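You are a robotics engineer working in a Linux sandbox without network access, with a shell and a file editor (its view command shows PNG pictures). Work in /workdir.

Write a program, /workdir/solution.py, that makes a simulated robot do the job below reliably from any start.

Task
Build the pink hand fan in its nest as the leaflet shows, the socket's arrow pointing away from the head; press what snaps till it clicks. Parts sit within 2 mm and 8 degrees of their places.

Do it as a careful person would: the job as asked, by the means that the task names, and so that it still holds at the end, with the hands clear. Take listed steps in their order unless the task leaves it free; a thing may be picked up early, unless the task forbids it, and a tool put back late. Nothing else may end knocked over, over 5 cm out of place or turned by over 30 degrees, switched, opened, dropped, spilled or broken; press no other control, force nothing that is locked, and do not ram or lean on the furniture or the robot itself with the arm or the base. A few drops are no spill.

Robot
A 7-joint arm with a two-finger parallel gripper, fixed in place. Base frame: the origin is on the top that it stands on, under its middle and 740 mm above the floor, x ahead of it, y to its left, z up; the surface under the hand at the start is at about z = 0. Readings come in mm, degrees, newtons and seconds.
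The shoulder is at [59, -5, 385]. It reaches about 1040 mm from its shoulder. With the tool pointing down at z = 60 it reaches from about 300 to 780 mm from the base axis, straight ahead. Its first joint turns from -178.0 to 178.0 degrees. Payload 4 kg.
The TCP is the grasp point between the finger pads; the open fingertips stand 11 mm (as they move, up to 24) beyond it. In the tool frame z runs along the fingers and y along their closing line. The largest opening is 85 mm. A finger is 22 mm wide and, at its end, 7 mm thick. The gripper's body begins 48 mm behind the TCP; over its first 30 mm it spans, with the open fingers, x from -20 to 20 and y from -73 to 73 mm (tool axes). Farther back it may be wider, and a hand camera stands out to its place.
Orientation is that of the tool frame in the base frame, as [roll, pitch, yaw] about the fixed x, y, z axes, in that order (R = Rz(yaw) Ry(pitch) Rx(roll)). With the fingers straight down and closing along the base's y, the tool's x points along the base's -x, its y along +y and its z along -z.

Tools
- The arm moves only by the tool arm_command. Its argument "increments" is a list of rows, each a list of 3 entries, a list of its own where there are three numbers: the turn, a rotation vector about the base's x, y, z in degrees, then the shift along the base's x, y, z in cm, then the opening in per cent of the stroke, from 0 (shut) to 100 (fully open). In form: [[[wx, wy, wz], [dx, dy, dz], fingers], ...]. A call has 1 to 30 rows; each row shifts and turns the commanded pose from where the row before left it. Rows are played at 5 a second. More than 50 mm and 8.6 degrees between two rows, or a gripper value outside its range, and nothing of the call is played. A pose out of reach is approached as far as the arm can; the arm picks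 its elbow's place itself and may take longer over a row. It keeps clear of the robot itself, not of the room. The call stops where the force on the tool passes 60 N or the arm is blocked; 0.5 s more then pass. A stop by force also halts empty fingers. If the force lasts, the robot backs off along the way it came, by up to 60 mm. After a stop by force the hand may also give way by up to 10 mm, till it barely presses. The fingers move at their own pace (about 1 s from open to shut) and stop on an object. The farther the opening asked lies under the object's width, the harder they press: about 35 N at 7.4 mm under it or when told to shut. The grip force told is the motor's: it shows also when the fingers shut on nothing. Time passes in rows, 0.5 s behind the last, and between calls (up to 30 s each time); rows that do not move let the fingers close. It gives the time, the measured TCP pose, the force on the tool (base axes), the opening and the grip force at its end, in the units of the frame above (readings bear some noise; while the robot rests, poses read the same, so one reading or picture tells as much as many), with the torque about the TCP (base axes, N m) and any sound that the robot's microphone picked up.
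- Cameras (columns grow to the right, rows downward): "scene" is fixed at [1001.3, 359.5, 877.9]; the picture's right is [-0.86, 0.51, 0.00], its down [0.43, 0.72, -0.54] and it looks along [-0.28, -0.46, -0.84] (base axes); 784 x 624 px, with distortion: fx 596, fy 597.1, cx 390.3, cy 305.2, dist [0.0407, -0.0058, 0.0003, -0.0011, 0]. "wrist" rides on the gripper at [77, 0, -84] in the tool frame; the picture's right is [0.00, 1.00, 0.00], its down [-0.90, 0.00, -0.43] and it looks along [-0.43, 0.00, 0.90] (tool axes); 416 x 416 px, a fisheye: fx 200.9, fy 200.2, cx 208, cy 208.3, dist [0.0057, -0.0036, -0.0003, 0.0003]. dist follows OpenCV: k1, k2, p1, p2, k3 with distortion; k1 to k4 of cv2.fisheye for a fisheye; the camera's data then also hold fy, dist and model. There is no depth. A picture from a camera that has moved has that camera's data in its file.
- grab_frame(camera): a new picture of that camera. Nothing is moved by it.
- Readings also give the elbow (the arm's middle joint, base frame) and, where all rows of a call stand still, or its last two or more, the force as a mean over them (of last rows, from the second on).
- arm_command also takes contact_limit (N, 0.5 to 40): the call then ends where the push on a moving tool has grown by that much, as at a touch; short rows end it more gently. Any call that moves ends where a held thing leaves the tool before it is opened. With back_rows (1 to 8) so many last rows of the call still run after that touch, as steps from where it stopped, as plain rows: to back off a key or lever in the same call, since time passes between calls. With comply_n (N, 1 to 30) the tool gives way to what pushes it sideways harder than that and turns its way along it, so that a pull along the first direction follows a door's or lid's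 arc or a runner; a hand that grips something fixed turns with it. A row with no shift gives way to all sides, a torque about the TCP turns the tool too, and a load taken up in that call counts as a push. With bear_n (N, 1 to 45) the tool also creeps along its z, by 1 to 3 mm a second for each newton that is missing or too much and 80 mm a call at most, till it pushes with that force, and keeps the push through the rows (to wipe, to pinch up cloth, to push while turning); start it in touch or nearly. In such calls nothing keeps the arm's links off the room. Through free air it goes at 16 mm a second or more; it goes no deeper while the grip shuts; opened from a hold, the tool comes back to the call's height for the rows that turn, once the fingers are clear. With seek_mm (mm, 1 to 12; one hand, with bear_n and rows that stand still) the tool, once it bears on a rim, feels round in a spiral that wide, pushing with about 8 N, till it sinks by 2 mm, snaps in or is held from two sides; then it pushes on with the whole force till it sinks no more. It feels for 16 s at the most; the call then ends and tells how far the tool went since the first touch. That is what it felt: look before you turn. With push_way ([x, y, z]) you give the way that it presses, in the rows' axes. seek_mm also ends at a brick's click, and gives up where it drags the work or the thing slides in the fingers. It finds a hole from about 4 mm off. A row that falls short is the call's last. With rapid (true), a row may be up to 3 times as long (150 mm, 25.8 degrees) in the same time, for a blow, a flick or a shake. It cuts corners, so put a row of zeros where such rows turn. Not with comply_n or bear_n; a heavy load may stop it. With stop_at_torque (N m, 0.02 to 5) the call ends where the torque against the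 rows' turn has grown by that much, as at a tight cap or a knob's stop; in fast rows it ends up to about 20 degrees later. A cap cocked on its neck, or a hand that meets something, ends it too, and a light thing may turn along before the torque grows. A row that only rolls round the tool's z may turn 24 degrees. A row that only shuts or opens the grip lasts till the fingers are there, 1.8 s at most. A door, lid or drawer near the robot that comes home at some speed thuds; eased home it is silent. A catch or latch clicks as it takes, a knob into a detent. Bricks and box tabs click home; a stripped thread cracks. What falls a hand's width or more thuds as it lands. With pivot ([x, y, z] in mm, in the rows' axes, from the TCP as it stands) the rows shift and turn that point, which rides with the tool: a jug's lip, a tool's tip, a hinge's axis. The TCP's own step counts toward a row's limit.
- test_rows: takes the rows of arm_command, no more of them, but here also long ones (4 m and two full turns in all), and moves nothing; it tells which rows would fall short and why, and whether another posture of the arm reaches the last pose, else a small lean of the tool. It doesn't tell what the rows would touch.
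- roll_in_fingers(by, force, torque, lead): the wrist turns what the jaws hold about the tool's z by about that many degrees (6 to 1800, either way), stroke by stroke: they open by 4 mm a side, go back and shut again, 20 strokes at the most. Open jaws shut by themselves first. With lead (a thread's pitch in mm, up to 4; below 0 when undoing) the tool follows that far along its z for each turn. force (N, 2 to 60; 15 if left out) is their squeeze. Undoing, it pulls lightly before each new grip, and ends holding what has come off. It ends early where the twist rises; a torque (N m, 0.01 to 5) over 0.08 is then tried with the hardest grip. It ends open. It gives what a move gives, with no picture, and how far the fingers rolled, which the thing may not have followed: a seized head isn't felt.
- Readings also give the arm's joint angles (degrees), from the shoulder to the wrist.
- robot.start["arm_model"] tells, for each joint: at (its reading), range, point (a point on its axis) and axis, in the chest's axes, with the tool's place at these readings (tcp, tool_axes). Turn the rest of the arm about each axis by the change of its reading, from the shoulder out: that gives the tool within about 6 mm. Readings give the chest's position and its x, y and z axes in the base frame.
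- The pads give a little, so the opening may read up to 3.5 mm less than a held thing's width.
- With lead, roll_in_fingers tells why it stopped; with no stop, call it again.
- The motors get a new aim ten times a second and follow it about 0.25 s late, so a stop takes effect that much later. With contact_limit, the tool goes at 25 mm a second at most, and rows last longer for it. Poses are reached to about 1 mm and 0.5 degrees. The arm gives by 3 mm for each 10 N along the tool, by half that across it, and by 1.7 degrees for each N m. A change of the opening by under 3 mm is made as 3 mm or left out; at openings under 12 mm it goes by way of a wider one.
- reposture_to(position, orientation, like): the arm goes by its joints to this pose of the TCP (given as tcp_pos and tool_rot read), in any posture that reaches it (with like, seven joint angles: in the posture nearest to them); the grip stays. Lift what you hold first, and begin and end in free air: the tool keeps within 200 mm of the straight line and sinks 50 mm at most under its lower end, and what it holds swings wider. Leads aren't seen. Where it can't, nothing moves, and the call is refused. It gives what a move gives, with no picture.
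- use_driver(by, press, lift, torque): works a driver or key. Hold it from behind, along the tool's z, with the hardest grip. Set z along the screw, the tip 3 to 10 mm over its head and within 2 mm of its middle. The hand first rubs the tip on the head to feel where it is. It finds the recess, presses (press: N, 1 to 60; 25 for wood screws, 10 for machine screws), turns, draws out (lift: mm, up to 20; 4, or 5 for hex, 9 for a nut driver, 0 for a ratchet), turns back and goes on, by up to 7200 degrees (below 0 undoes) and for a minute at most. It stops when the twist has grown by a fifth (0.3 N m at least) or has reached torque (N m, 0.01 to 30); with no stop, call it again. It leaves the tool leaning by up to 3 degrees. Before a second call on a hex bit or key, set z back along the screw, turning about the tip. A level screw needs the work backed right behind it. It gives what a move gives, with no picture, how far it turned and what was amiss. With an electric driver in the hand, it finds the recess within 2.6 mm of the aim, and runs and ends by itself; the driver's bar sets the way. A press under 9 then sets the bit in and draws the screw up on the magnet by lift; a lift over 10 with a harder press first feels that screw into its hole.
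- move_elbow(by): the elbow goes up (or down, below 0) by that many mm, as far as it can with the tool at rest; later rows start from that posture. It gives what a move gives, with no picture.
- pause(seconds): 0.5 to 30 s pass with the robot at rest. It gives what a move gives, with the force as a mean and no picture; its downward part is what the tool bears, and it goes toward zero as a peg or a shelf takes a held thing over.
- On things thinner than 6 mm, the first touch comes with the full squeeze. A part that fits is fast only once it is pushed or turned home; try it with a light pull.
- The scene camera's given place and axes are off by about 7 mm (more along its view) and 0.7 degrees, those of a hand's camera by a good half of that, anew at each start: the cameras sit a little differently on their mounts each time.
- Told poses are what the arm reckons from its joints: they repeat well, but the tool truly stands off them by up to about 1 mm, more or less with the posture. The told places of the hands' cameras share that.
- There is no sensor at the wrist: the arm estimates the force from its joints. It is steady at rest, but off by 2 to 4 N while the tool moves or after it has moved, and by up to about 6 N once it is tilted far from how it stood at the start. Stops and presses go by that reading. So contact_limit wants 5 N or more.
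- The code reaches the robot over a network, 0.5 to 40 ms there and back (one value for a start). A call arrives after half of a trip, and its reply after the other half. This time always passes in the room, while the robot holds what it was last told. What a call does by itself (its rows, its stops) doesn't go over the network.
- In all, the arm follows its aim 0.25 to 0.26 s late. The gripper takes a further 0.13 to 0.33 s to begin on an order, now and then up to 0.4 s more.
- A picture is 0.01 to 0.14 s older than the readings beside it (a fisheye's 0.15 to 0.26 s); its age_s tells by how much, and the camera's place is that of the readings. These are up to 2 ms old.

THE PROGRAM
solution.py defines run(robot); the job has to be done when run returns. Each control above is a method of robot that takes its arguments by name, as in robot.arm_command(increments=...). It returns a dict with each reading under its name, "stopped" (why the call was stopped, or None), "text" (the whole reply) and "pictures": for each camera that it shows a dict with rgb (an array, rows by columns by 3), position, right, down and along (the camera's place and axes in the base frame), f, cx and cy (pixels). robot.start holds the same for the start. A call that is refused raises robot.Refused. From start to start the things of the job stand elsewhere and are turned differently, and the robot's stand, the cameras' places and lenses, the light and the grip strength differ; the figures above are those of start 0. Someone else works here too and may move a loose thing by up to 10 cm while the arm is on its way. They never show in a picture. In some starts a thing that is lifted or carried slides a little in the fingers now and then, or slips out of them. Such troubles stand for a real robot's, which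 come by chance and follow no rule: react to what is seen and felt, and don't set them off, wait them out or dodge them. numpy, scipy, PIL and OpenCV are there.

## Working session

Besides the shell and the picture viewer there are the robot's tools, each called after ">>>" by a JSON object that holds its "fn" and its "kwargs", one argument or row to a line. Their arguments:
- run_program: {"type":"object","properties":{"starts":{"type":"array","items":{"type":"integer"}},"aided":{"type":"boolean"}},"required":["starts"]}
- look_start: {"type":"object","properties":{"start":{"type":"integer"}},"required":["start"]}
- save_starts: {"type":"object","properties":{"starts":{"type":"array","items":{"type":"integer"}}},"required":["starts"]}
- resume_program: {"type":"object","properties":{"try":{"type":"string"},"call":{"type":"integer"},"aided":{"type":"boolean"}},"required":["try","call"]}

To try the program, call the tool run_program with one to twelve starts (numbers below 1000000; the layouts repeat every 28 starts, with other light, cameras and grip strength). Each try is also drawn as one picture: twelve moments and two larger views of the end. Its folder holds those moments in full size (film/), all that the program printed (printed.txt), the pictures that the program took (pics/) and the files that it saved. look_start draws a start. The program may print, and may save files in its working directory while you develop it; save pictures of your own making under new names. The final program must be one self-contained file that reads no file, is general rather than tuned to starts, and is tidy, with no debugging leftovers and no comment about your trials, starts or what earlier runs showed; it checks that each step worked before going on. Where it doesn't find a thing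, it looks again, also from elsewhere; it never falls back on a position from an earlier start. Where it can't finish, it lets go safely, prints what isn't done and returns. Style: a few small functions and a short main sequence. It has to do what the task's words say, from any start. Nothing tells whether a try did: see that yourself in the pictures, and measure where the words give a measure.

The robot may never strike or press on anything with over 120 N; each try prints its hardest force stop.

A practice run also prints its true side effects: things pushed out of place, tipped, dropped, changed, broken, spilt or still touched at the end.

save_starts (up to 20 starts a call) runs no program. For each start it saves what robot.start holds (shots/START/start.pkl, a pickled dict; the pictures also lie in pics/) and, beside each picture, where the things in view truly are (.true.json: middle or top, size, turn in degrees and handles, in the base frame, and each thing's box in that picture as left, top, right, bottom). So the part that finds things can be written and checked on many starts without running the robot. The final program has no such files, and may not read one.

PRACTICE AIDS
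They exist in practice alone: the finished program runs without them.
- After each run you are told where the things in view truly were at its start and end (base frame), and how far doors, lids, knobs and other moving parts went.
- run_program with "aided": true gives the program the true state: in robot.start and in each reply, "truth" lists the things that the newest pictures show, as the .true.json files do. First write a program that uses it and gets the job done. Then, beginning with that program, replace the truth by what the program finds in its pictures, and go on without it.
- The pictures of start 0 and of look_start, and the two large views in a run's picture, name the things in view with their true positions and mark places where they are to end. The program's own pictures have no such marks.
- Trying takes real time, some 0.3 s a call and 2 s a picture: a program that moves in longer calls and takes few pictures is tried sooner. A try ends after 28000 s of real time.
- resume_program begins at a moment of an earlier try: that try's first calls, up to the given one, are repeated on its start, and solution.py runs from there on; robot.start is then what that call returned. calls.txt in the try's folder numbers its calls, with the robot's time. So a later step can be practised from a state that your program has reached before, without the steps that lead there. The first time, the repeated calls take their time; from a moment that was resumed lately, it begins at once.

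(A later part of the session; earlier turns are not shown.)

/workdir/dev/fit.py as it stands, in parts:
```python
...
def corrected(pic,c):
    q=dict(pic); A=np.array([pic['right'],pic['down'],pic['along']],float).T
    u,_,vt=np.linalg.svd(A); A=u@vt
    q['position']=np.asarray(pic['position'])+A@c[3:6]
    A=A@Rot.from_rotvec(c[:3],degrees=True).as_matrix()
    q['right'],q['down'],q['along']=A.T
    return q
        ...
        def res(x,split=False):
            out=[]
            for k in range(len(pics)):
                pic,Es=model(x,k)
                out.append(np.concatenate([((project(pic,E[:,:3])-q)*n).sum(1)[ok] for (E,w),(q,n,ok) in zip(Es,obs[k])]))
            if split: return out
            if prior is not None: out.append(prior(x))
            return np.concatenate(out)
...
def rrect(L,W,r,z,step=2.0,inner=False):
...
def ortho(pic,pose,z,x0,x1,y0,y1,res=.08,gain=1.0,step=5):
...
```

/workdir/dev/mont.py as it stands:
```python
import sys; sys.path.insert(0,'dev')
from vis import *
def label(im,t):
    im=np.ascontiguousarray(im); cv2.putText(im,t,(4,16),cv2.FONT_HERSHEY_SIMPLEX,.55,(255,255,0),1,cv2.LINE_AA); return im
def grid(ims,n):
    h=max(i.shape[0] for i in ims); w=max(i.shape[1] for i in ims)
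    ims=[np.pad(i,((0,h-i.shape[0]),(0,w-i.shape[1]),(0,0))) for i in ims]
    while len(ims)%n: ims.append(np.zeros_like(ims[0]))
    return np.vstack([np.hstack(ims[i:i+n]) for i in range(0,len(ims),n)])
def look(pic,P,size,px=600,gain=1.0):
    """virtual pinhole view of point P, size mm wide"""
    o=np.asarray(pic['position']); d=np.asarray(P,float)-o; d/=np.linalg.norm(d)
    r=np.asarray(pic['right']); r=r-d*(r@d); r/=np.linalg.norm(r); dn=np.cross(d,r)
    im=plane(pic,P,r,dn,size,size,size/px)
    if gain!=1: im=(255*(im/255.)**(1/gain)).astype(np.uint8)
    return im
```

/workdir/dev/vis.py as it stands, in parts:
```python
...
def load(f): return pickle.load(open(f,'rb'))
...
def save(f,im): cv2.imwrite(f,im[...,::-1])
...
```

```bash
cd /workdir; cat dev/fit.py; cat dev/c2.py; cat dev/c4.py
```

```text
import sys; sys.path.insert(0,'dev')
from mont import *
from scipy.spatial.transform import Rotation as Rot
from scipy.optimize import least_squares
def corrected(pic,c):
    q=dict(pic); A=np.array([pic['right'],pic['down'],pic['along']],float).T
    u,_,vt=np.linalg.svd(A); A=u@vt
    q['position']=np.asarray(pic['position'])+A@c[3:6]
    A=A@Rot.from_rotvec(c[:3],degrees=True).as_matrix()
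    q['right'],q['down'],q['along']=A.T
    return q
def seg(a,b,n,trim=1.5):
    a=np.array(a,float);b=np.array(b,float);L=np.linalg.norm(b-a);t=(b-a)/L
    P=a+np.linspace(trim,L-trim,n)[:,None]*t
    return np.hstack([P,np.tile(t,(n,1))])
def rect(x0,x1,y0,y1,z,nx=30,ny=15,trim=1.5):
    return np.vstack([seg((x0,y0,z),(x1,y0,z),nx,trim),seg((x1,y0,z),(x1,y1,z),ny,trim),seg((x1,y1,z),(x0,y1,z),nx,trim),seg((x0,y1,z),(x0,y0,z),ny,trim)])
def circle(x,y,r,z,n=48,inner=False):
    a=np.arange(n)*2*np.pi/n; s=-1 if inner else 1
    return np.stack([x+r*np.cos(a),y+r*np.sin(a),z+0*a,-s*np.sin(a),s*np.cos(a),0*a],1)
def place(E,x,y,yaw,z=0):
    R=Rot.from_euler('z',yaw,degrees=True).as_matrix()
    return np.hstack([E[:,:3]@R.T+[x,y,z],E[:,3:]@R.T])
def fingermask():
    m=np.zeros((416,416),np.uint8); cv2.circle(m,(208,208),205,1,-1)
    cv2.fillPoly(m,[np.array([(0,416),(0,300),(45,280),(85,280),(118,232),(148,232),(150,285),(128,320),(150,335),(275,335),(290,310),(272,280),(275,232),(305,232),(340,280),(380,280),(416,300),(416,416)])],0)
    return m
FM=fingermask(); GAMMA=[2.2]
def measure(pic,E,w,reach,mask=FM,minstep=8):
    p=project(pic,E[:,:3]); t=project(pic,E[:,:3]+.1*E[:,3:])-p; t/=np.linalg.norm(t,axis=1,keepdims=True)+1e-12
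    n=np.stack([-t[:,1],t[:,0]],1)
    s=np.arange(-reach-1,reach+1.01,.25)
    im=(255*(pic['rgb'].astype(np.float32)/255)**GAMMA[0])@np.array(w,np.float32)
    prof=0
    for k in (-1,0,1):
        m=(p[:,None]+s[None,:,None]*n[:,None]+k*t[:,None]).astype(np.float32)
        prof=prof+cv2.remap(im,m[...,0],m[...,1],cv2.INTER_CUBIC)/3
    g=prof[:,:-6]-prof[:,6:]; ss=s[3:-3]
    i=np.argmax(g*np.exp(-.5*(ss/reach)**2),1); r=np.arange(len(i))
    for _ in range(3):
        i=np.clip(i,1,len(ss)-2); i=i+(g[r,i+1]>g[r,i]).astype(int)-(g[r,i-1]>g[r,i]).astype(int)
    ok=(i>0)&(i<len(ss)-1); i=np.clip(i,1,len(ss)-2)
    a,b,c=g[r,i-1],g[r,i],g[r,i+1]
    d=ss[i]+.25*np.clip(.5*(a-c)/np.minimum(a-2*b+c,-1e-6),-1,1)
    q=p+d[:,None]*n
    ij=np.clip(np.round(q).astype(int),0,415)
    ok&=(b>minstep)&(mask[ij[:,1],ij[:,0]]>0)
    return q,n,ok
def fitp(pics,model,x0,reaches=(8,4,2,1.5,1.5),prior=None,verbose=True,mask=FM):
    """model(x,k) -> (pic, [(E,w),...])"""
    x=np.array(x0,float)
    for reach in reaches:
        obs=[]
        for k in range(len(pics)):
            pic,Es=model(x,k); obs.append([measure(pic,E,w,reach,mask) for E,w in Es])
        def res(x,split=False):
            out=[]
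            for k in range(len(pics)):
                pic,Es=model(x,k)
                out.append(np.concatenate([((project(pic,E[:,:3])-q)*n).sum(1)[ok] for (E,w),(q,n,ok) in zip(Es,obs[k])]))
            if split: return out
            if prior is not None: out.append(prior(x))
            return np.concatenate(out)
        r=least_squares(res,x,loss='cauchy',f_scale=max(.25,reach/8)); x=r.x
    if verbose: print('med|res|',[f'{np.median(abs(v)):.2f}({len(v)})' for v in res(x,True) if len(v)])
    return x
def overlay(pic,Es,P,size,px=600,gain=1.0):
    im=np.ascontiguousarray(look(pic,P,size,px,gain))
    o=np.asarray(pic['position']); d=np.asarray(P,float)-o; D=np.linalg.norm(d); d/=D
    r=np.asarray(pic['right']); r=r-d*(r@d); r/=np.linalg.norm(r); dn=np.cross(d,r)
    for E in Es:
        v=E[:,:3]-o; v=v*(D/(v@d))[:,None]
        for a,b in zip(v@r,v@dn): cv2.circle(im,(int((a/size*px+px/2-.5)*16),int((b/size*px+px/2-.5)*16)),14,(255,255,0),-1,cv2.LINE_AA,4)
    return im
def rrect(L,W,r,z,step=2.0,inner=False):
    out=[]
    for k,(sx,sy) in enumerate([(1,1),(-1,1),(-1,-1),(1,-1)]):
        a=np.radians(90*k+np.linspace(10,80,4)); cx,cy=sx*(L/2-r),sy*(W/2-r)
        if r>1: out.append(np.stack([cx+r*np.cos(a),cy+r*np.sin(a),z+0*a,-np.sin(a),np.cos(a),0*a],1))
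    nx=int(round(round(L,-1)/step))+2; ny=int(round(round(W,-1)/step))+2
    out+= [seg((-L/2+r,-W/2,z),(L/2-r,-W/2,z),nx,1),seg((L/2,-W/2+r,z),(L/2,W/2-r,z),ny,1),seg((L/2-r,W/2,z),(-L/2+r,W/2,z),nx,1),seg((-L/2,W/2-r,z),(-L/2,-W/2+r,z),ny,1)]
    E=np.vstack(out)
    if inner: E[:,3:]*=-1
    return E
def ortho(pic,pose,z,x0,x1,y0,y1,res=.08,gain=1.0,step=5):
    x,y,yaw,z0=pose; c,s=np.cos(np.radians(yaw)),np.sin(np.radians(yaw)); u=np.array([c,s,0]); v=np.array([s,-c,0])
    o=np.array([x,y,z0+z])+u*(x0+x1)/2-v*(y0+y1)/2
    im=plane(pic,o,u,v,x1-x0,y1-y0,res)
    im=np.ascontiguousarray((255*(im/255.)**(1/gain)).astype(np.uint8)); ov=im.copy()
    for X in np.arange(np.ceil(x0/step)*step,x1,step):
        i=int((X-x0)/res); cv2.line(ov,(i,0),(i,im.shape[0]),(255,255,0),1); cv2.putText(im,f'{X:g}',(i+2,im.shape[0]-4),0,.45,(255,255,255),1,cv2.LINE_AA); cv2.putText(ov,f'{X:g}',(i+2,im.shape[0]-4),0,.45,(255,255,255),1,cv2.LINE_AA)
    for Y in np.arange(np.ceil(y0/step)*step,y1,step):
        i=int((y1-Y)/res); cv2.line(ov,(0,i),(im.shape[1],i),(255,255,0),1); cv2.putText(im,f'{Y:g}',(2,i-2),0,.45,(255,255,255),1,cv2.LINE_AA); cv2.putText(ov,f'{Y:g}',(2,i-2),0,.45,(255,255,255),1,cv2.LINE_AA)
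    return cv2.addWeighted(im,.7,ov,.3,0)
from fit import *
np.set_printoptions(suppress=True,linewidth=200)
D='runs/009_start0/'
names=[f'N{i}' for i in range(14)]
pics=[load(D+n+'.pkl') for n in names]
def plate(L,W,z): return np.vstack([seg((-L/2+30,-W/2,z),(L/2,-W/2,z),50),seg((L/2,-W/2,z),(L/2,W/2,z),40),seg((L/2,W/2,z),(-L/2+30,W/2,z),50)])
def mod(x): return [(plate(220,x[9],x[10]),(1,0,0)),(circle(x[11],0,x[12],x[10],60),(1,0,0))]
def model(x,k):
    return corrected(pics[k],x[:6]),[(place(E,*x[6:9]),w) for E,w in mod(x)]
x=fitp(pics,model,[0,0,0,-2.7,1,4,664,-80,90,90,8,72,28],reaches=(14,10,6,4,2,1.5,1.5))
print(x.round(2))
np.save('v/cal009.npy',x)
for k in range(14):
    m=lambda y,_: (corrected(pics[k],x[:6]),[(place(E,*y),w) for E,w in mod(x)])
    y=fitp([0],m,[*x[6:9],0],reaches=(2,1.5),verbose=False); print(names[k],(y-[*x[6:9],0]).round(2))
save('v/a.png',grid([overlay(model(x,k)[0],[e for e,w in model(x,k)[1]],(661,-40,5),200,640,1.5) for k in (0,1,2,4,7,9)],3))
from fit import *
np.set_printoptions(suppress=True,linewidth=200)
D='runs/009_start0/'; cal=np.load('v/cal009.npy')[:6]
names=['H0','H1','H2','H10','H18','H19','H21','H5','H7']
pics=[corrected(load(D+n+'.pkl'),cal) for n in names]
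def mod(L,W,r):
    E=rrect(L,W,r,13); return E[(abs(E[:,0])<55)|(abs(E[:,1])>11)]
def model(x,k): return pics[k],[(place(mod(*x[4:7]),*x[:4]),(1,0,0))]
x=fitp(pics,model,[688,-318,93,4,120,40,6],reaches=(6,4,2,1.5)); print(x.round(2))
poses={}
for k,n in enumerate(names):
    y=fitp([0],lambda y,_:(pics[k],[(place(mod(120,40,x[6]),*y),(1,0,0))]),x[:4],reaches=(3,2,1.5),verbose=False); print(n,y.round(2)); poses[n]=y
pickle.dump(poses,open('v/shellposes.pkl','wb'))
save('v/a.png',np.vstack([label(ortho(pics[k],poses[names[k]],13,-66,66,-24,24,.07),names[k]) for k in (0,2,1)]))
```

View /workdir/start0/pics/000_scene.png

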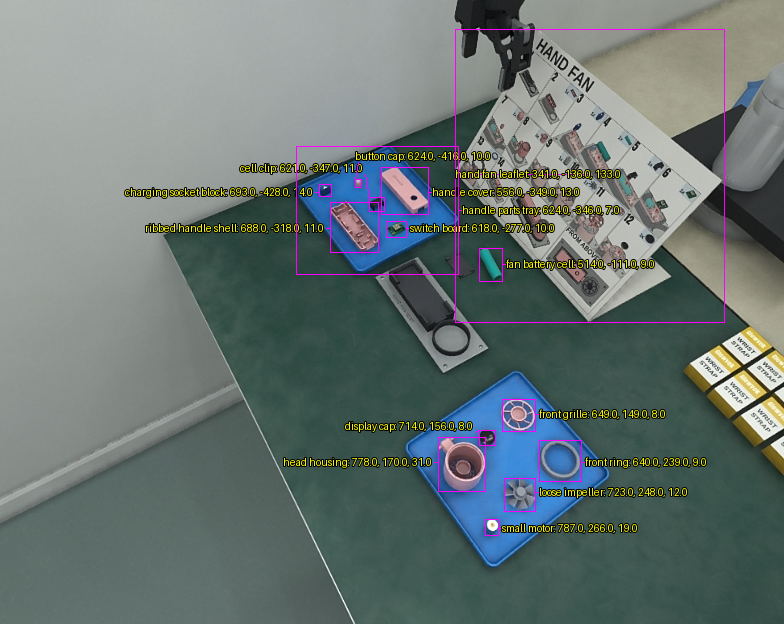

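```bash
cd /workdir; python - <<'E'
import re
s=open('dev/fit.py').read()
s=s.replace("nx=int(round(round(L,-1)/step))+2; ny=int(round(round(W,-1)/step))+2","nx,ny=N")
s=s.replace("def rrect(L,W,r,z,step=2.0,inner=False):","def rrect(L,W,r,z,N=(60,20),inner=False):")
s=s.replace("if r>1: out.append","out.append")
s=s.replace("r=least_squares(res,x,loss='cauchy',f_scale=max(.25,reach/8)); x=r.x","r=least_squares(lambda d:res(x+d),0*x,loss='cauchy',f_scale=max(.25,reach/8),diff_step=None); x=x+r.x")
open('dev/fit.py','w').write(s)
s=open('dev/c4.py').read()
s=s.replace("E=rrect(L,W,r,13); return E[(abs(E[:,0])<55)|(abs(E[:,1])>11)]","F=rrect(120,40,6,13); E=rrect(L,W,r,13); return E[(abs(F[:,0])<55)|(abs(F[:,1])>11)]")
open('dev/c4.py','w').write(s)
E
time PYTHONPATH=dev python dev/c4.py
```

```text
Traceback (most recent call last):
  File "/workdir/dev/c4.py", line 1, in <module>
    from fit import *
  File "/workdir/dev/fit.py", line 2, in <module>
    from mont import *
  File "/workdir/dev/mont.py", line 2, in <module>
    from vis import *
  File "/workdir/dev/vis.py", line 1, in <module>
    import numpy as np, cv2, pickle
ModuleNotFoundError: No module named 'cv2'

real	0m0.170s
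user	0m0.194s
sys	0m0.033s
```

View /workdir/v/a.png

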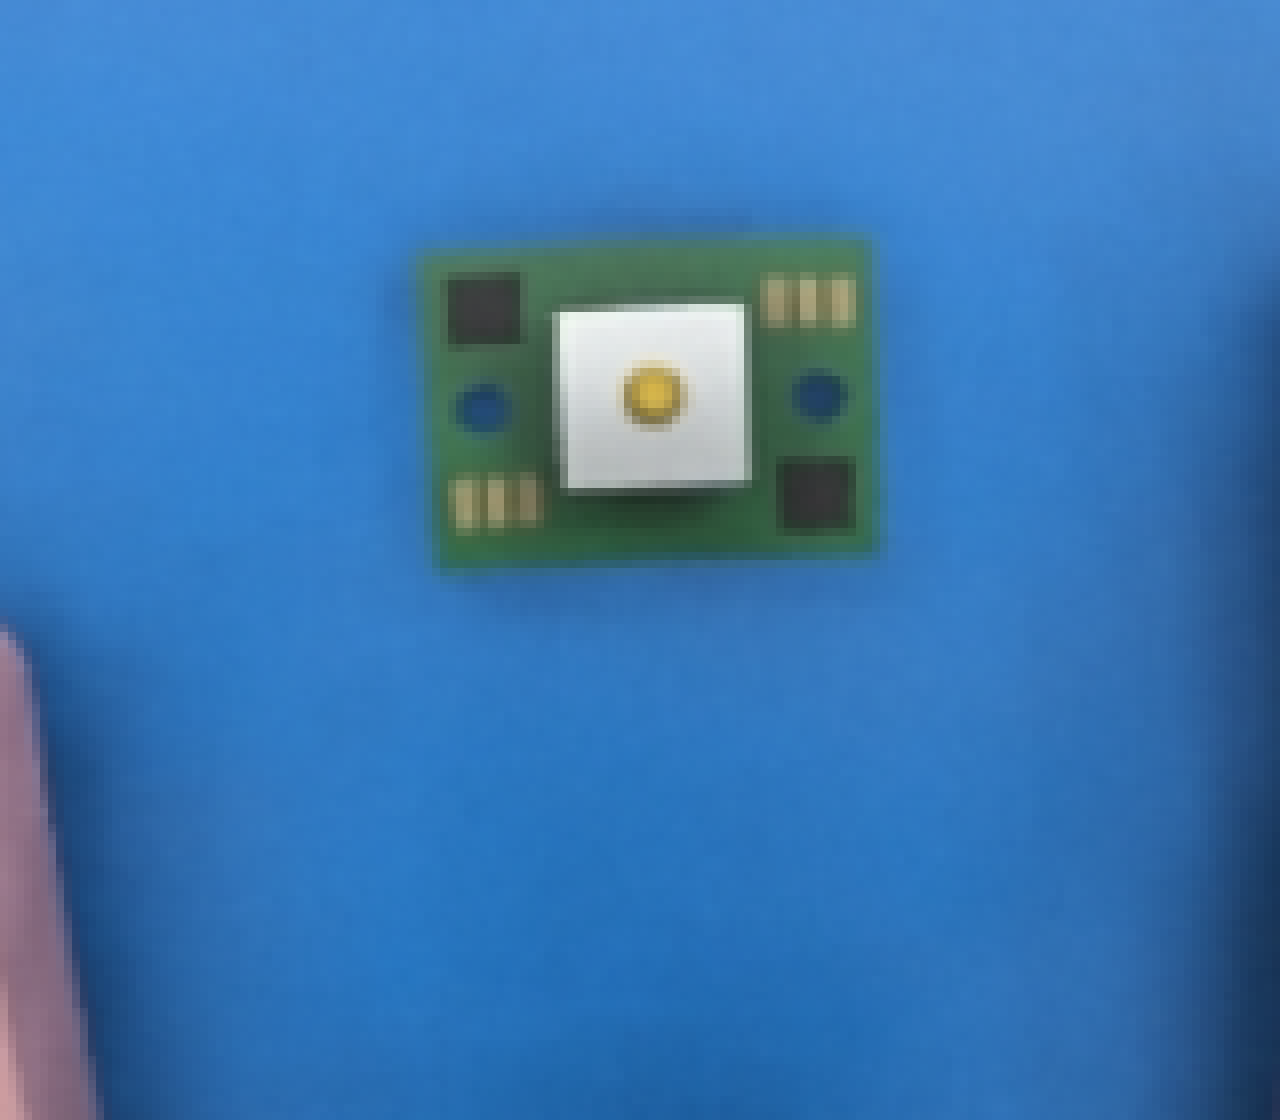

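```bash
cd /workdir; time python dev/c4.py
```

```text
med|res| ['0.15(117)', '0.13(144)', '0.15(82)', '0.30(27)', '0.25(144)', '0.10(111)', '0.25(72)']
[ 687.03 -318.16   92.65    3.43  119.63   39.89    6.12]
H0 [ 686.96 -317.91   92.69    3.26]
H1 [ 687.01 -318.46   92.67    3.26]
H2 [ 687.06 -318.21   92.71    3.17]
H10 [ 686.79 -318.16   92.87    3.42]
H18 [ 687.03 -318.16   92.65    3.43]
H19 [ 687.03 -318.16   92.65    3.43]
H21 [ 687.34 -317.97   92.67    2.83]
H5 [ 687.2  -318.2    92.63    3.34]
H7 [ 686.99 -317.77   92.6     3.33]
real	0m2.651s
user	0m2.494s
sys	0m0.313s
```

View /workdir/v/a.png

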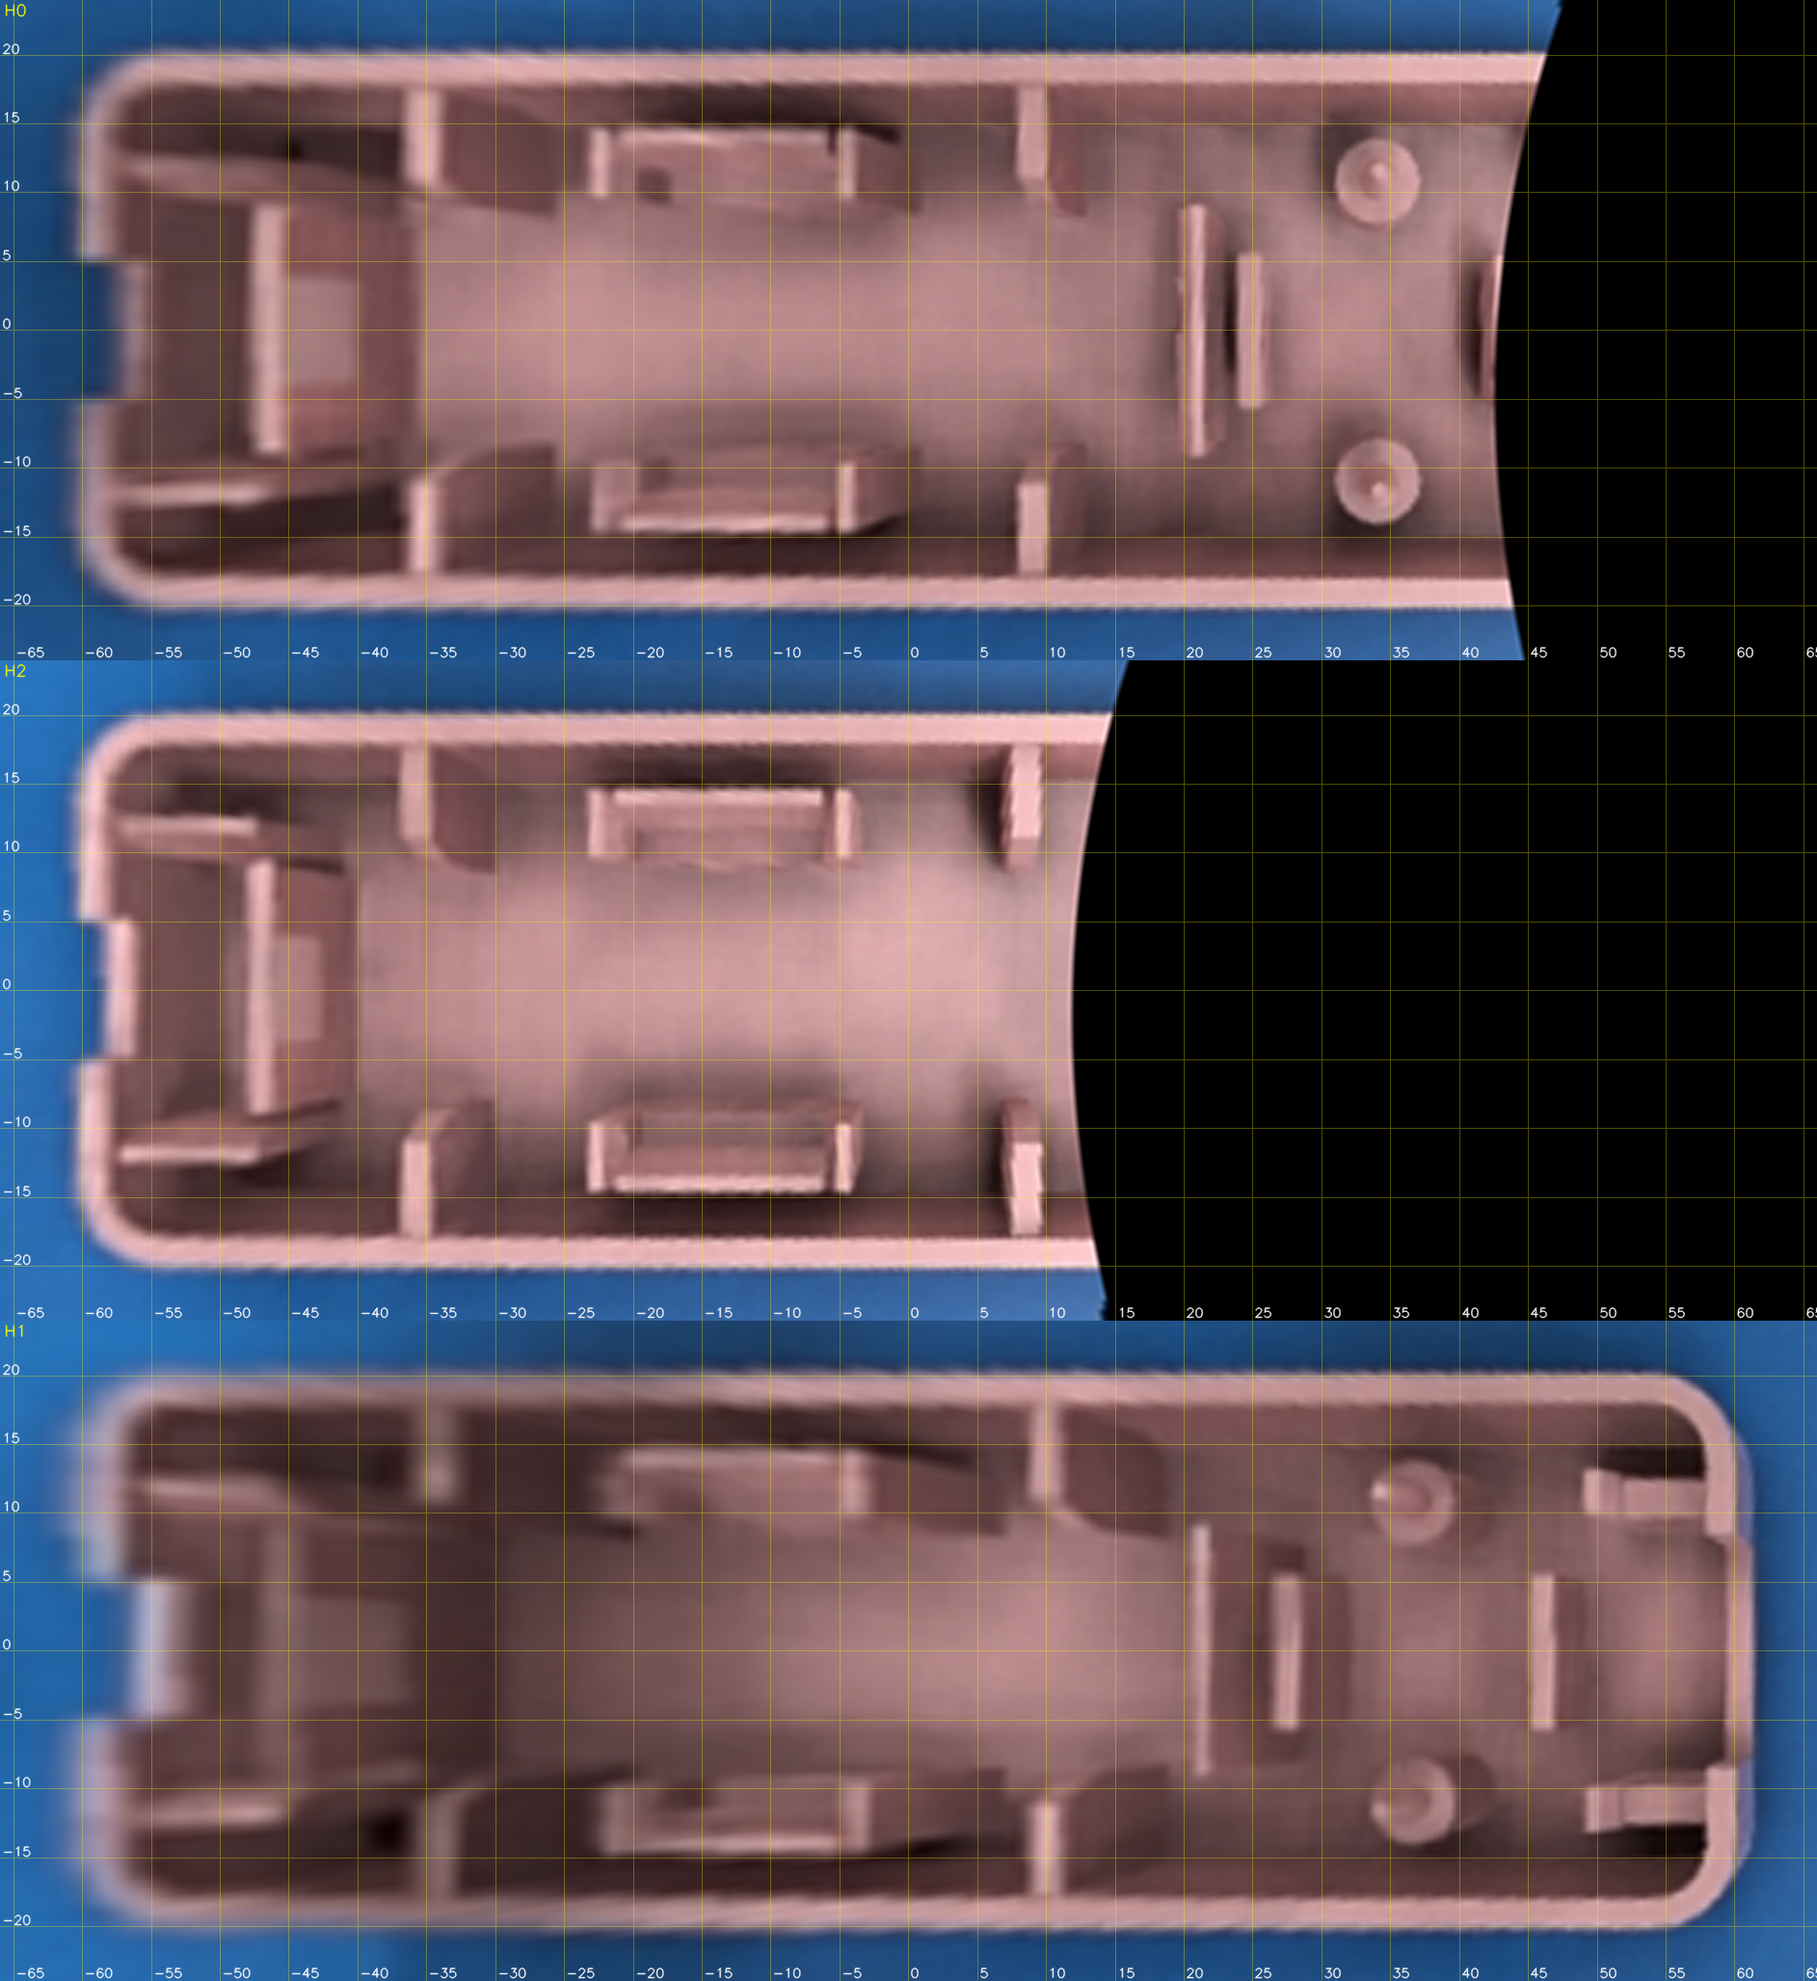

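```bash
cd /workdir; cat > dev/c5.py <<'E'
from fit import *
np.set_printoptions(suppress=True,linewidth=200)
D='runs/009_start0/'; cal=np.load('v/cal009.npy')[:6]
poses=pickle.load(open('v/shellposes.pkl','rb'))
for n in ['H0','H1','H2','H10']:
    p=corrected(load(D+n+'.pkl'),cal); x,y,yaw,z=poses[n]
    print(n,Rot.from_euler('z',-yaw,degrees=True).apply(p['position']-[x,y,z]).round(1))
x=np.load('v/cal009.npy'); print(x.round(2))
ring=np.array(x[6:8])+x[11]*np.array([np.cos(np.radians(x[8])),np.sin(np.radians(x[8]))]); print(ring)
ims=[]
for k in range(14):
    p=corrected(load(D+f'N{k}.pkl'),cal)
    print(k,Rot.from_euler('z',-x[8],degrees=True).apply(p['position']-[*ring,x[10]-8]).round(1))
    ims.append(label(cv2.resize(p['rgb'],None,fx=1,fy=1),f'N{k}'))
save('v/a.png',grid(ims,5))
E
python dev/c5.py
```

```text
H0 [32.  -0.3 79.9]
H1 [72.1 -0.8 79.4]
H2 [ 1.9  2.6 79.5]
H10 [-47.    2.   78.6]
[ -0.31   0.25  -0.01  -2.88   1.32   6.65 664.66 -81.39  90.04  90.42   6.85  64.91  28.5 ]
[664.62147358 -16.48509288]
0 [-66.9   6.4 150.6]
1 [  3.4   6.9 150. ]
2 [ 72.9   6.7 150.3]
3 [-26.9   7.3 220. ]
4 [ 51.2   6.5 120.1]
5 [-65.    6.9 170.1]
6 [-23.5 -30.4 150. ]
7 [-29.9 -51.5 150.3]
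8 [-30.4 -23.4 170.1]
9 [-30.1 -70.2 109.6]
10 [-37.4   7.3 179.4]
11 [ -8.   44.4 149.5]
12 [-27.3  42.1 149.6]
13 [-16.7   6.9 149.8]
```

View /workdir/v/a.png

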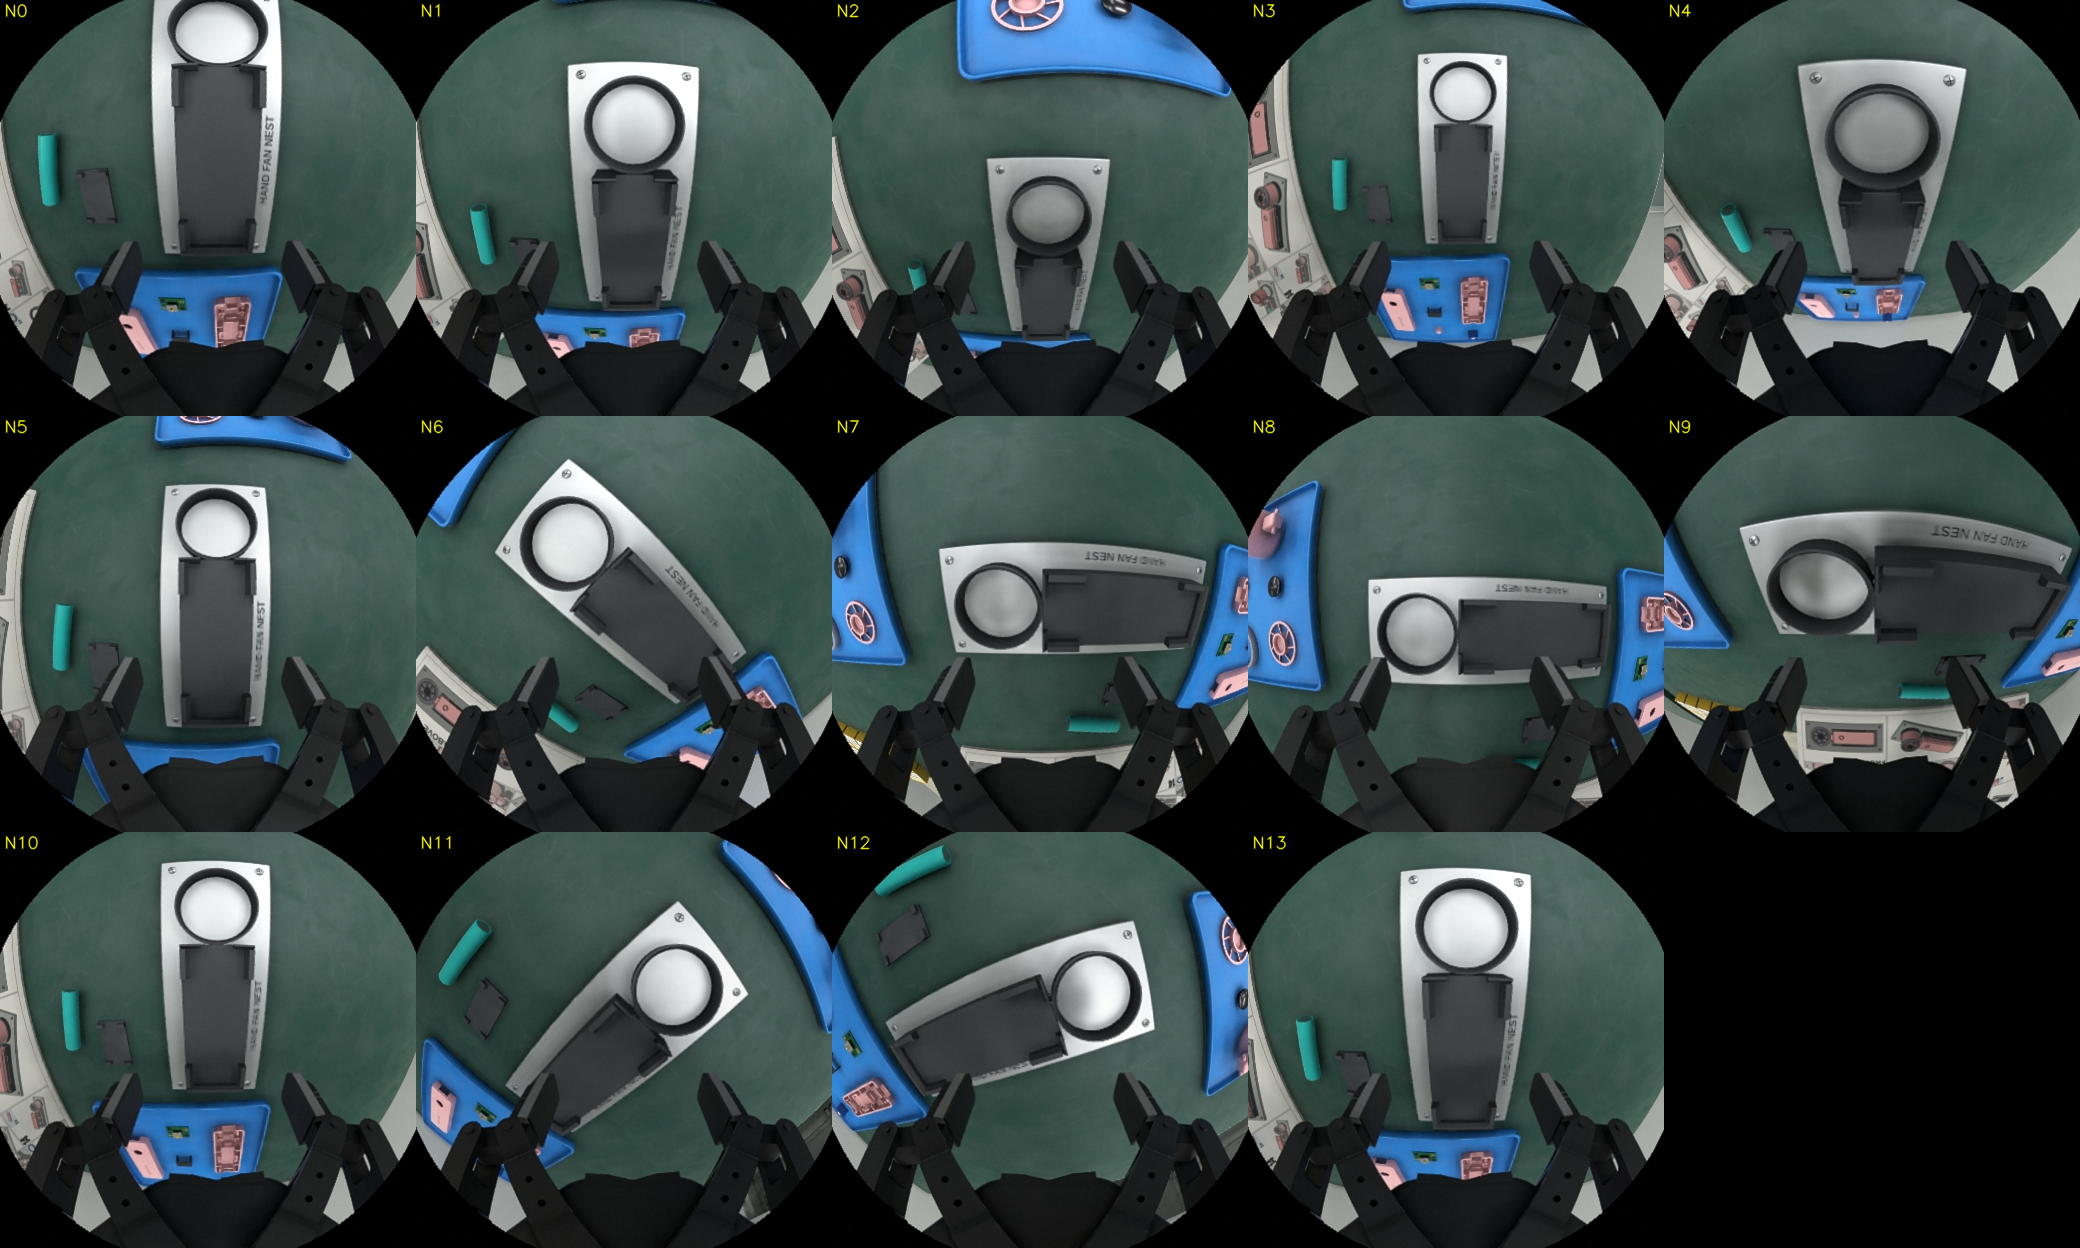

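```bash
cd /workdir; cat > dev/c6.py <<'E'
from fit import *
D='runs/009_start0/'; x=np.load('v/cal009.npy'); cal=x[:6]
ring=np.array(x[6:8])+x[11]*np.array([np.cos(np.radians(x[8])),np.sin(np.radians(x[8]))])
pose=(*ring,x[8],x[10]-8)
ims=[]
for k in (0,5,8):
    p=corrected(load(D+f'N{k}.pkl'),cal)
    p['rgb']=np.clip(p['rgb'].astype(float)*2.6,0,255).astype(np.uint8)
    ims.append(label(ortho(p,pose,33,-175,-15,-35,35,.1,1.0,5),f'N{k}'))
save('v/a.png',np.vstack(ims))
E
python dev/c6.py
```

```text
(no output)
```

View /workdir/v/a.png

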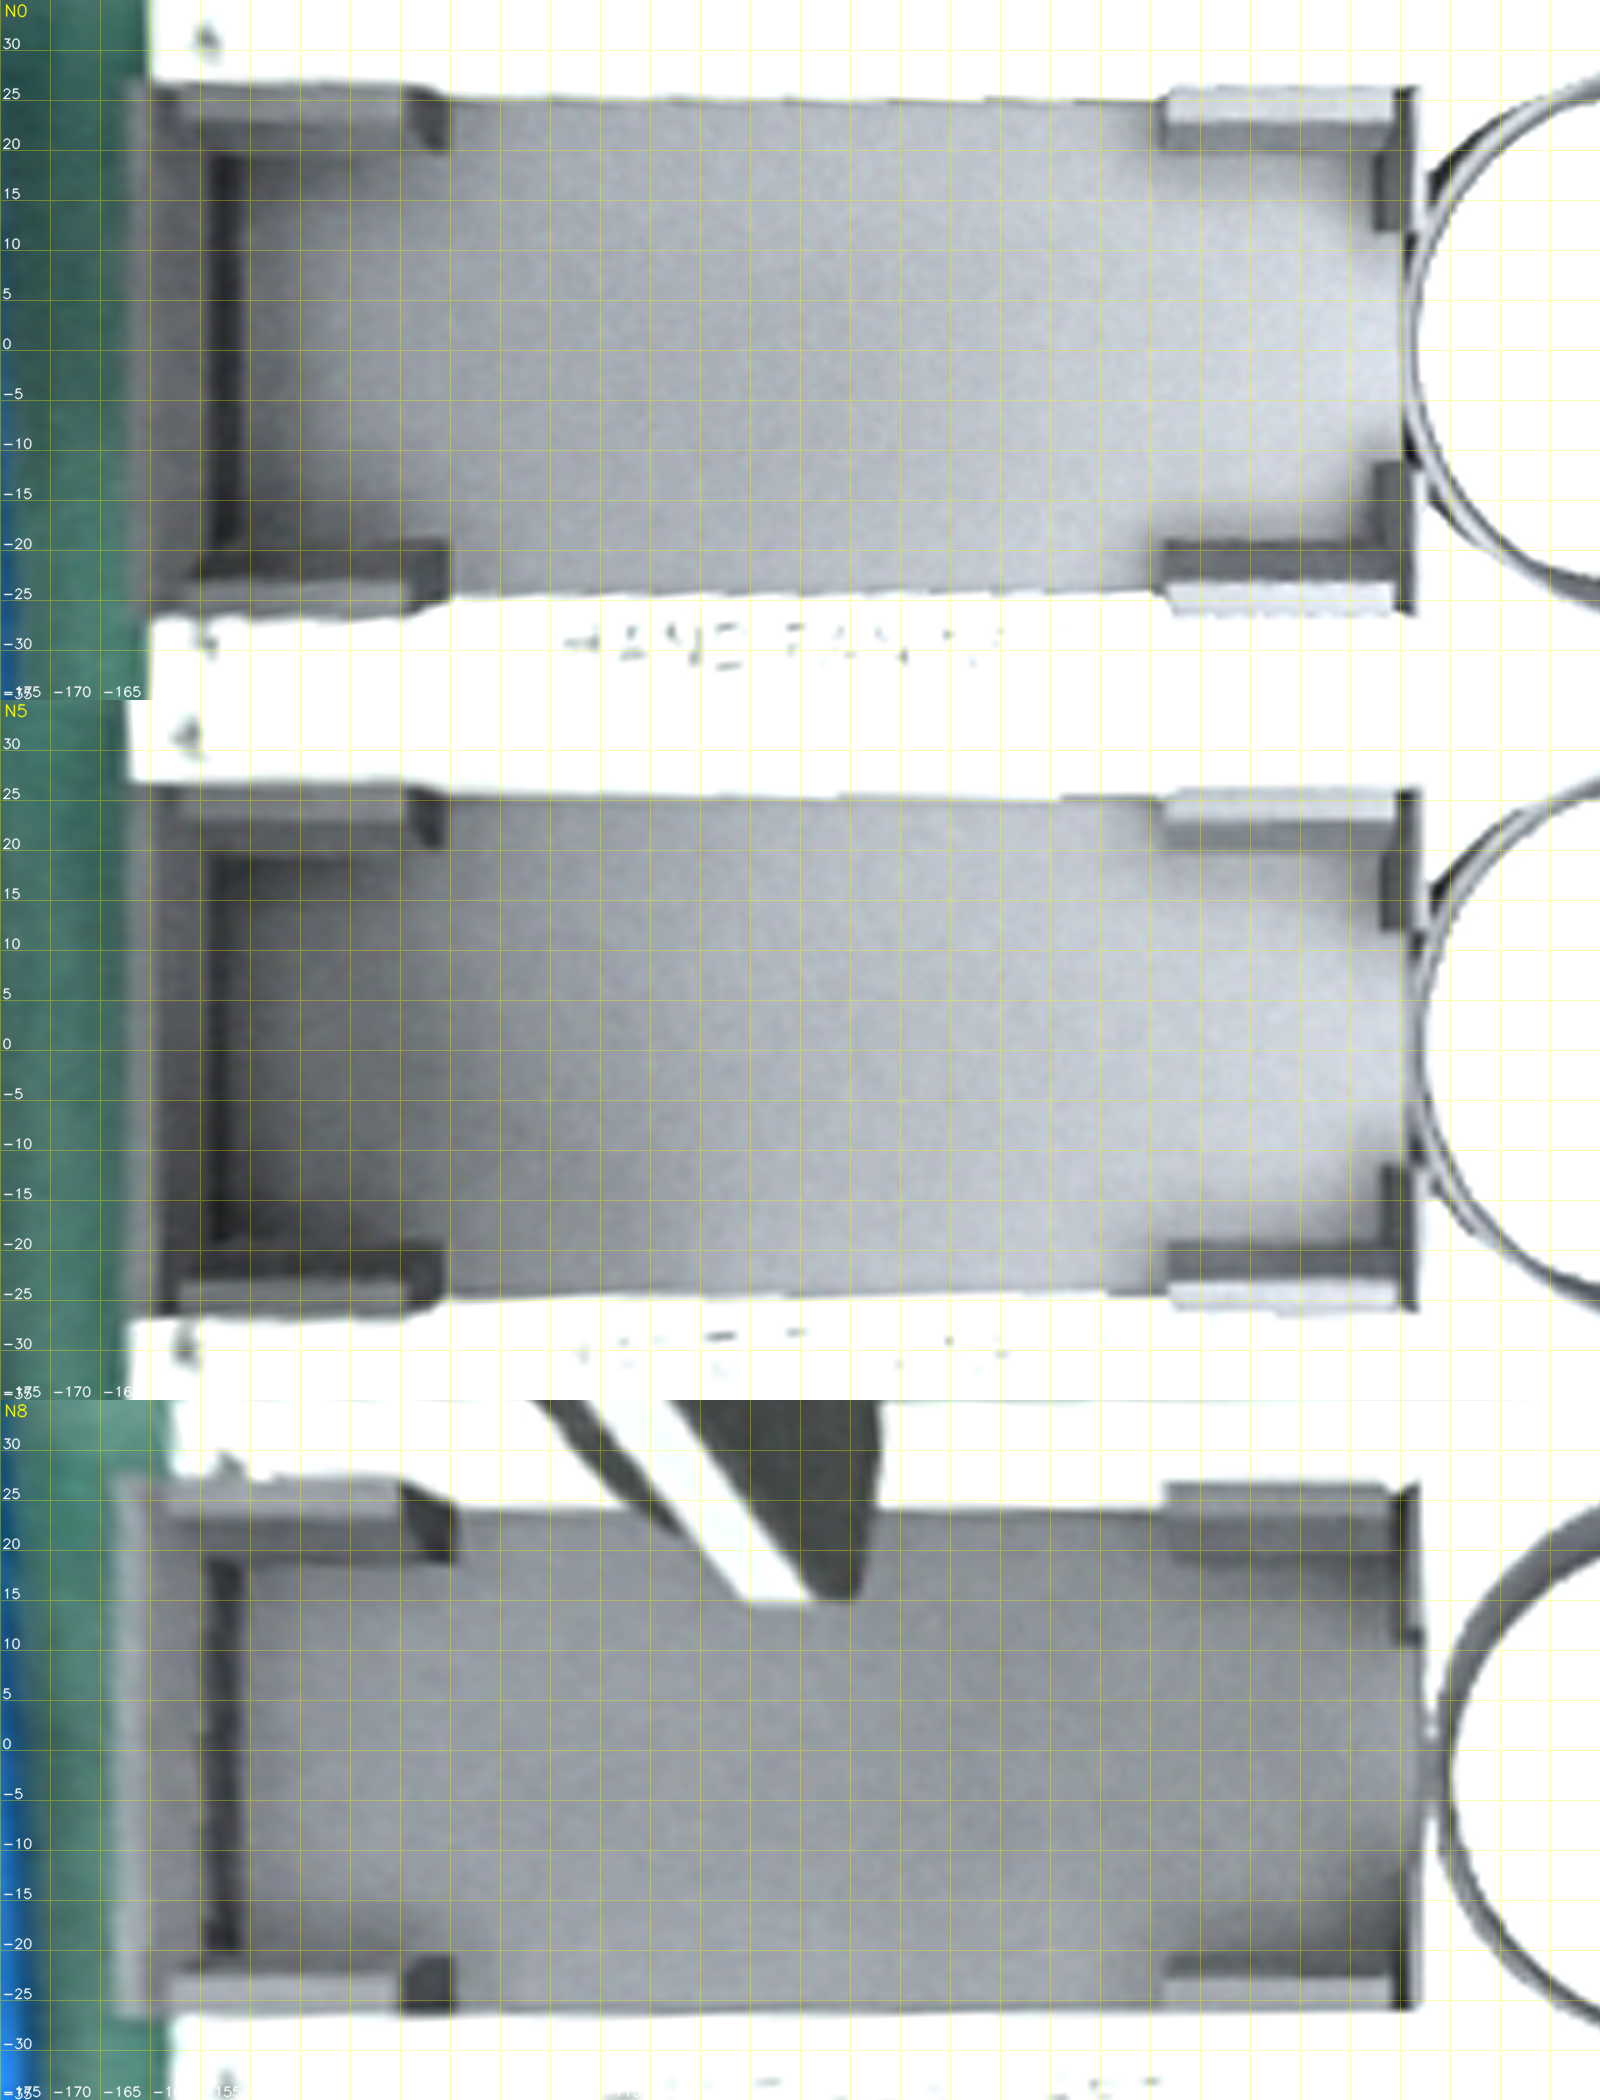

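```bash
cd /workdir; cat > dev/c7.py <<'E'
from fit import *
D='runs/009_start0/'; x=np.load('v/cal009.npy'); cal=x[:6]
ims=[]
for n in ['G0','G1','G2','G3','G4','G5','G6','G8','G9','G10','G11','G12','G13','G14']:
    p=corrected(load(D+n+'.pkl'),cal); print(n,p['position'].round(1),np.round(p['along'],2))
    ims.append(label(p['rgb'].copy(),n))
save('v/a.png',grid(ims,5))
ims=[]
for n in ['H5','H6','H7','H8','H9','H10','H11','H12','H18','H19','H20','H21']:
    p=corrected(load(D+n+'.pkl'),cal); print(n,p['position'].round(1),np.round(p['along'],2))
    ims.append(label(p['rgb'].copy(),n))
save('v/b.png',grid(ims,4))
E
python dev/c7.py
```

```text
G0 [645.8 144.9 115.2] [ 0.   -0.44 -0.9 ]
G1 [645.5 204.3  76.6] [ 0.   -0.77 -0.64]
G2 [635.9 235.4 113.5] [ 0.   -0.43 -0.9 ]
G3 [636.6 295.2  75.8] [ 0.   -0.77 -0.64]
G4 [675.3 203.4 168.6] [-0.44 -0.   -0.9 ]
G5 [709.  159.5 114.5] [-0.44 -0.   -0.9 ]
G6 [717.5 251.3 119.3] [-0.44 -0.   -0.9 ]
G8 [782.  269.5 124.6] [-0.44 -0.   -0.9 ]
G9 [784.8 233.5 169.4] [-0.44 -0.   -0.9 ]
G10 [773.2 183.7 139.1] [-0.44 -0.   -0.9 ]
G11 [804.8 182.7 159.1] [-0.44 -0.   -0.9 ]
G12 [774.4 143.  153.7] [-0.44 -0.   -0.9 ]
G13 [745.5 183.2 143.8] [-0.44 -0.   -0.9 ]
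G14 [773.4 217.9 148.9] [-0.44 -0.   -0.9 ]
H5 [ 615.7 -245.5   79.5] [ 0.   -0.78 -0.63]
H6 [ 615.2 -280.7  118.6] [ 0.01 -0.44 -0.9 ]
H7 [ 618.3 -305.1   80. ] [ 0.   -0.78 -0.63]
H8 [ 617.5 -349.9  118.1] [ 0.01 -0.44 -0.9 ]
H9 [ 620.8 -355.2   80.9] [-0.   -0.77 -0.63]
H10 [ 687.1 -365.2   82. ] [ 0.   -0.77 -0.63]
H11 [ 556.3 -285.7   85.2] [ 0.   -0.78 -0.63]
H12 [ 551.9 -323.8  123.3] [ 0.01 -0.43 -0.9 ]
H18 [ 653.4 -277.3   83.1] [-0.78 -0.   -0.63]
H19 [ 653.  -337.    83.4] [-0.78 -0.   -0.63]
H20 [ 613.8 -337.1   83.3] [-0.78 -0.   -0.63]
H21 [ 657.1 -253.2  159.8] [ 0.01 -0.44 -0.9 ]
```

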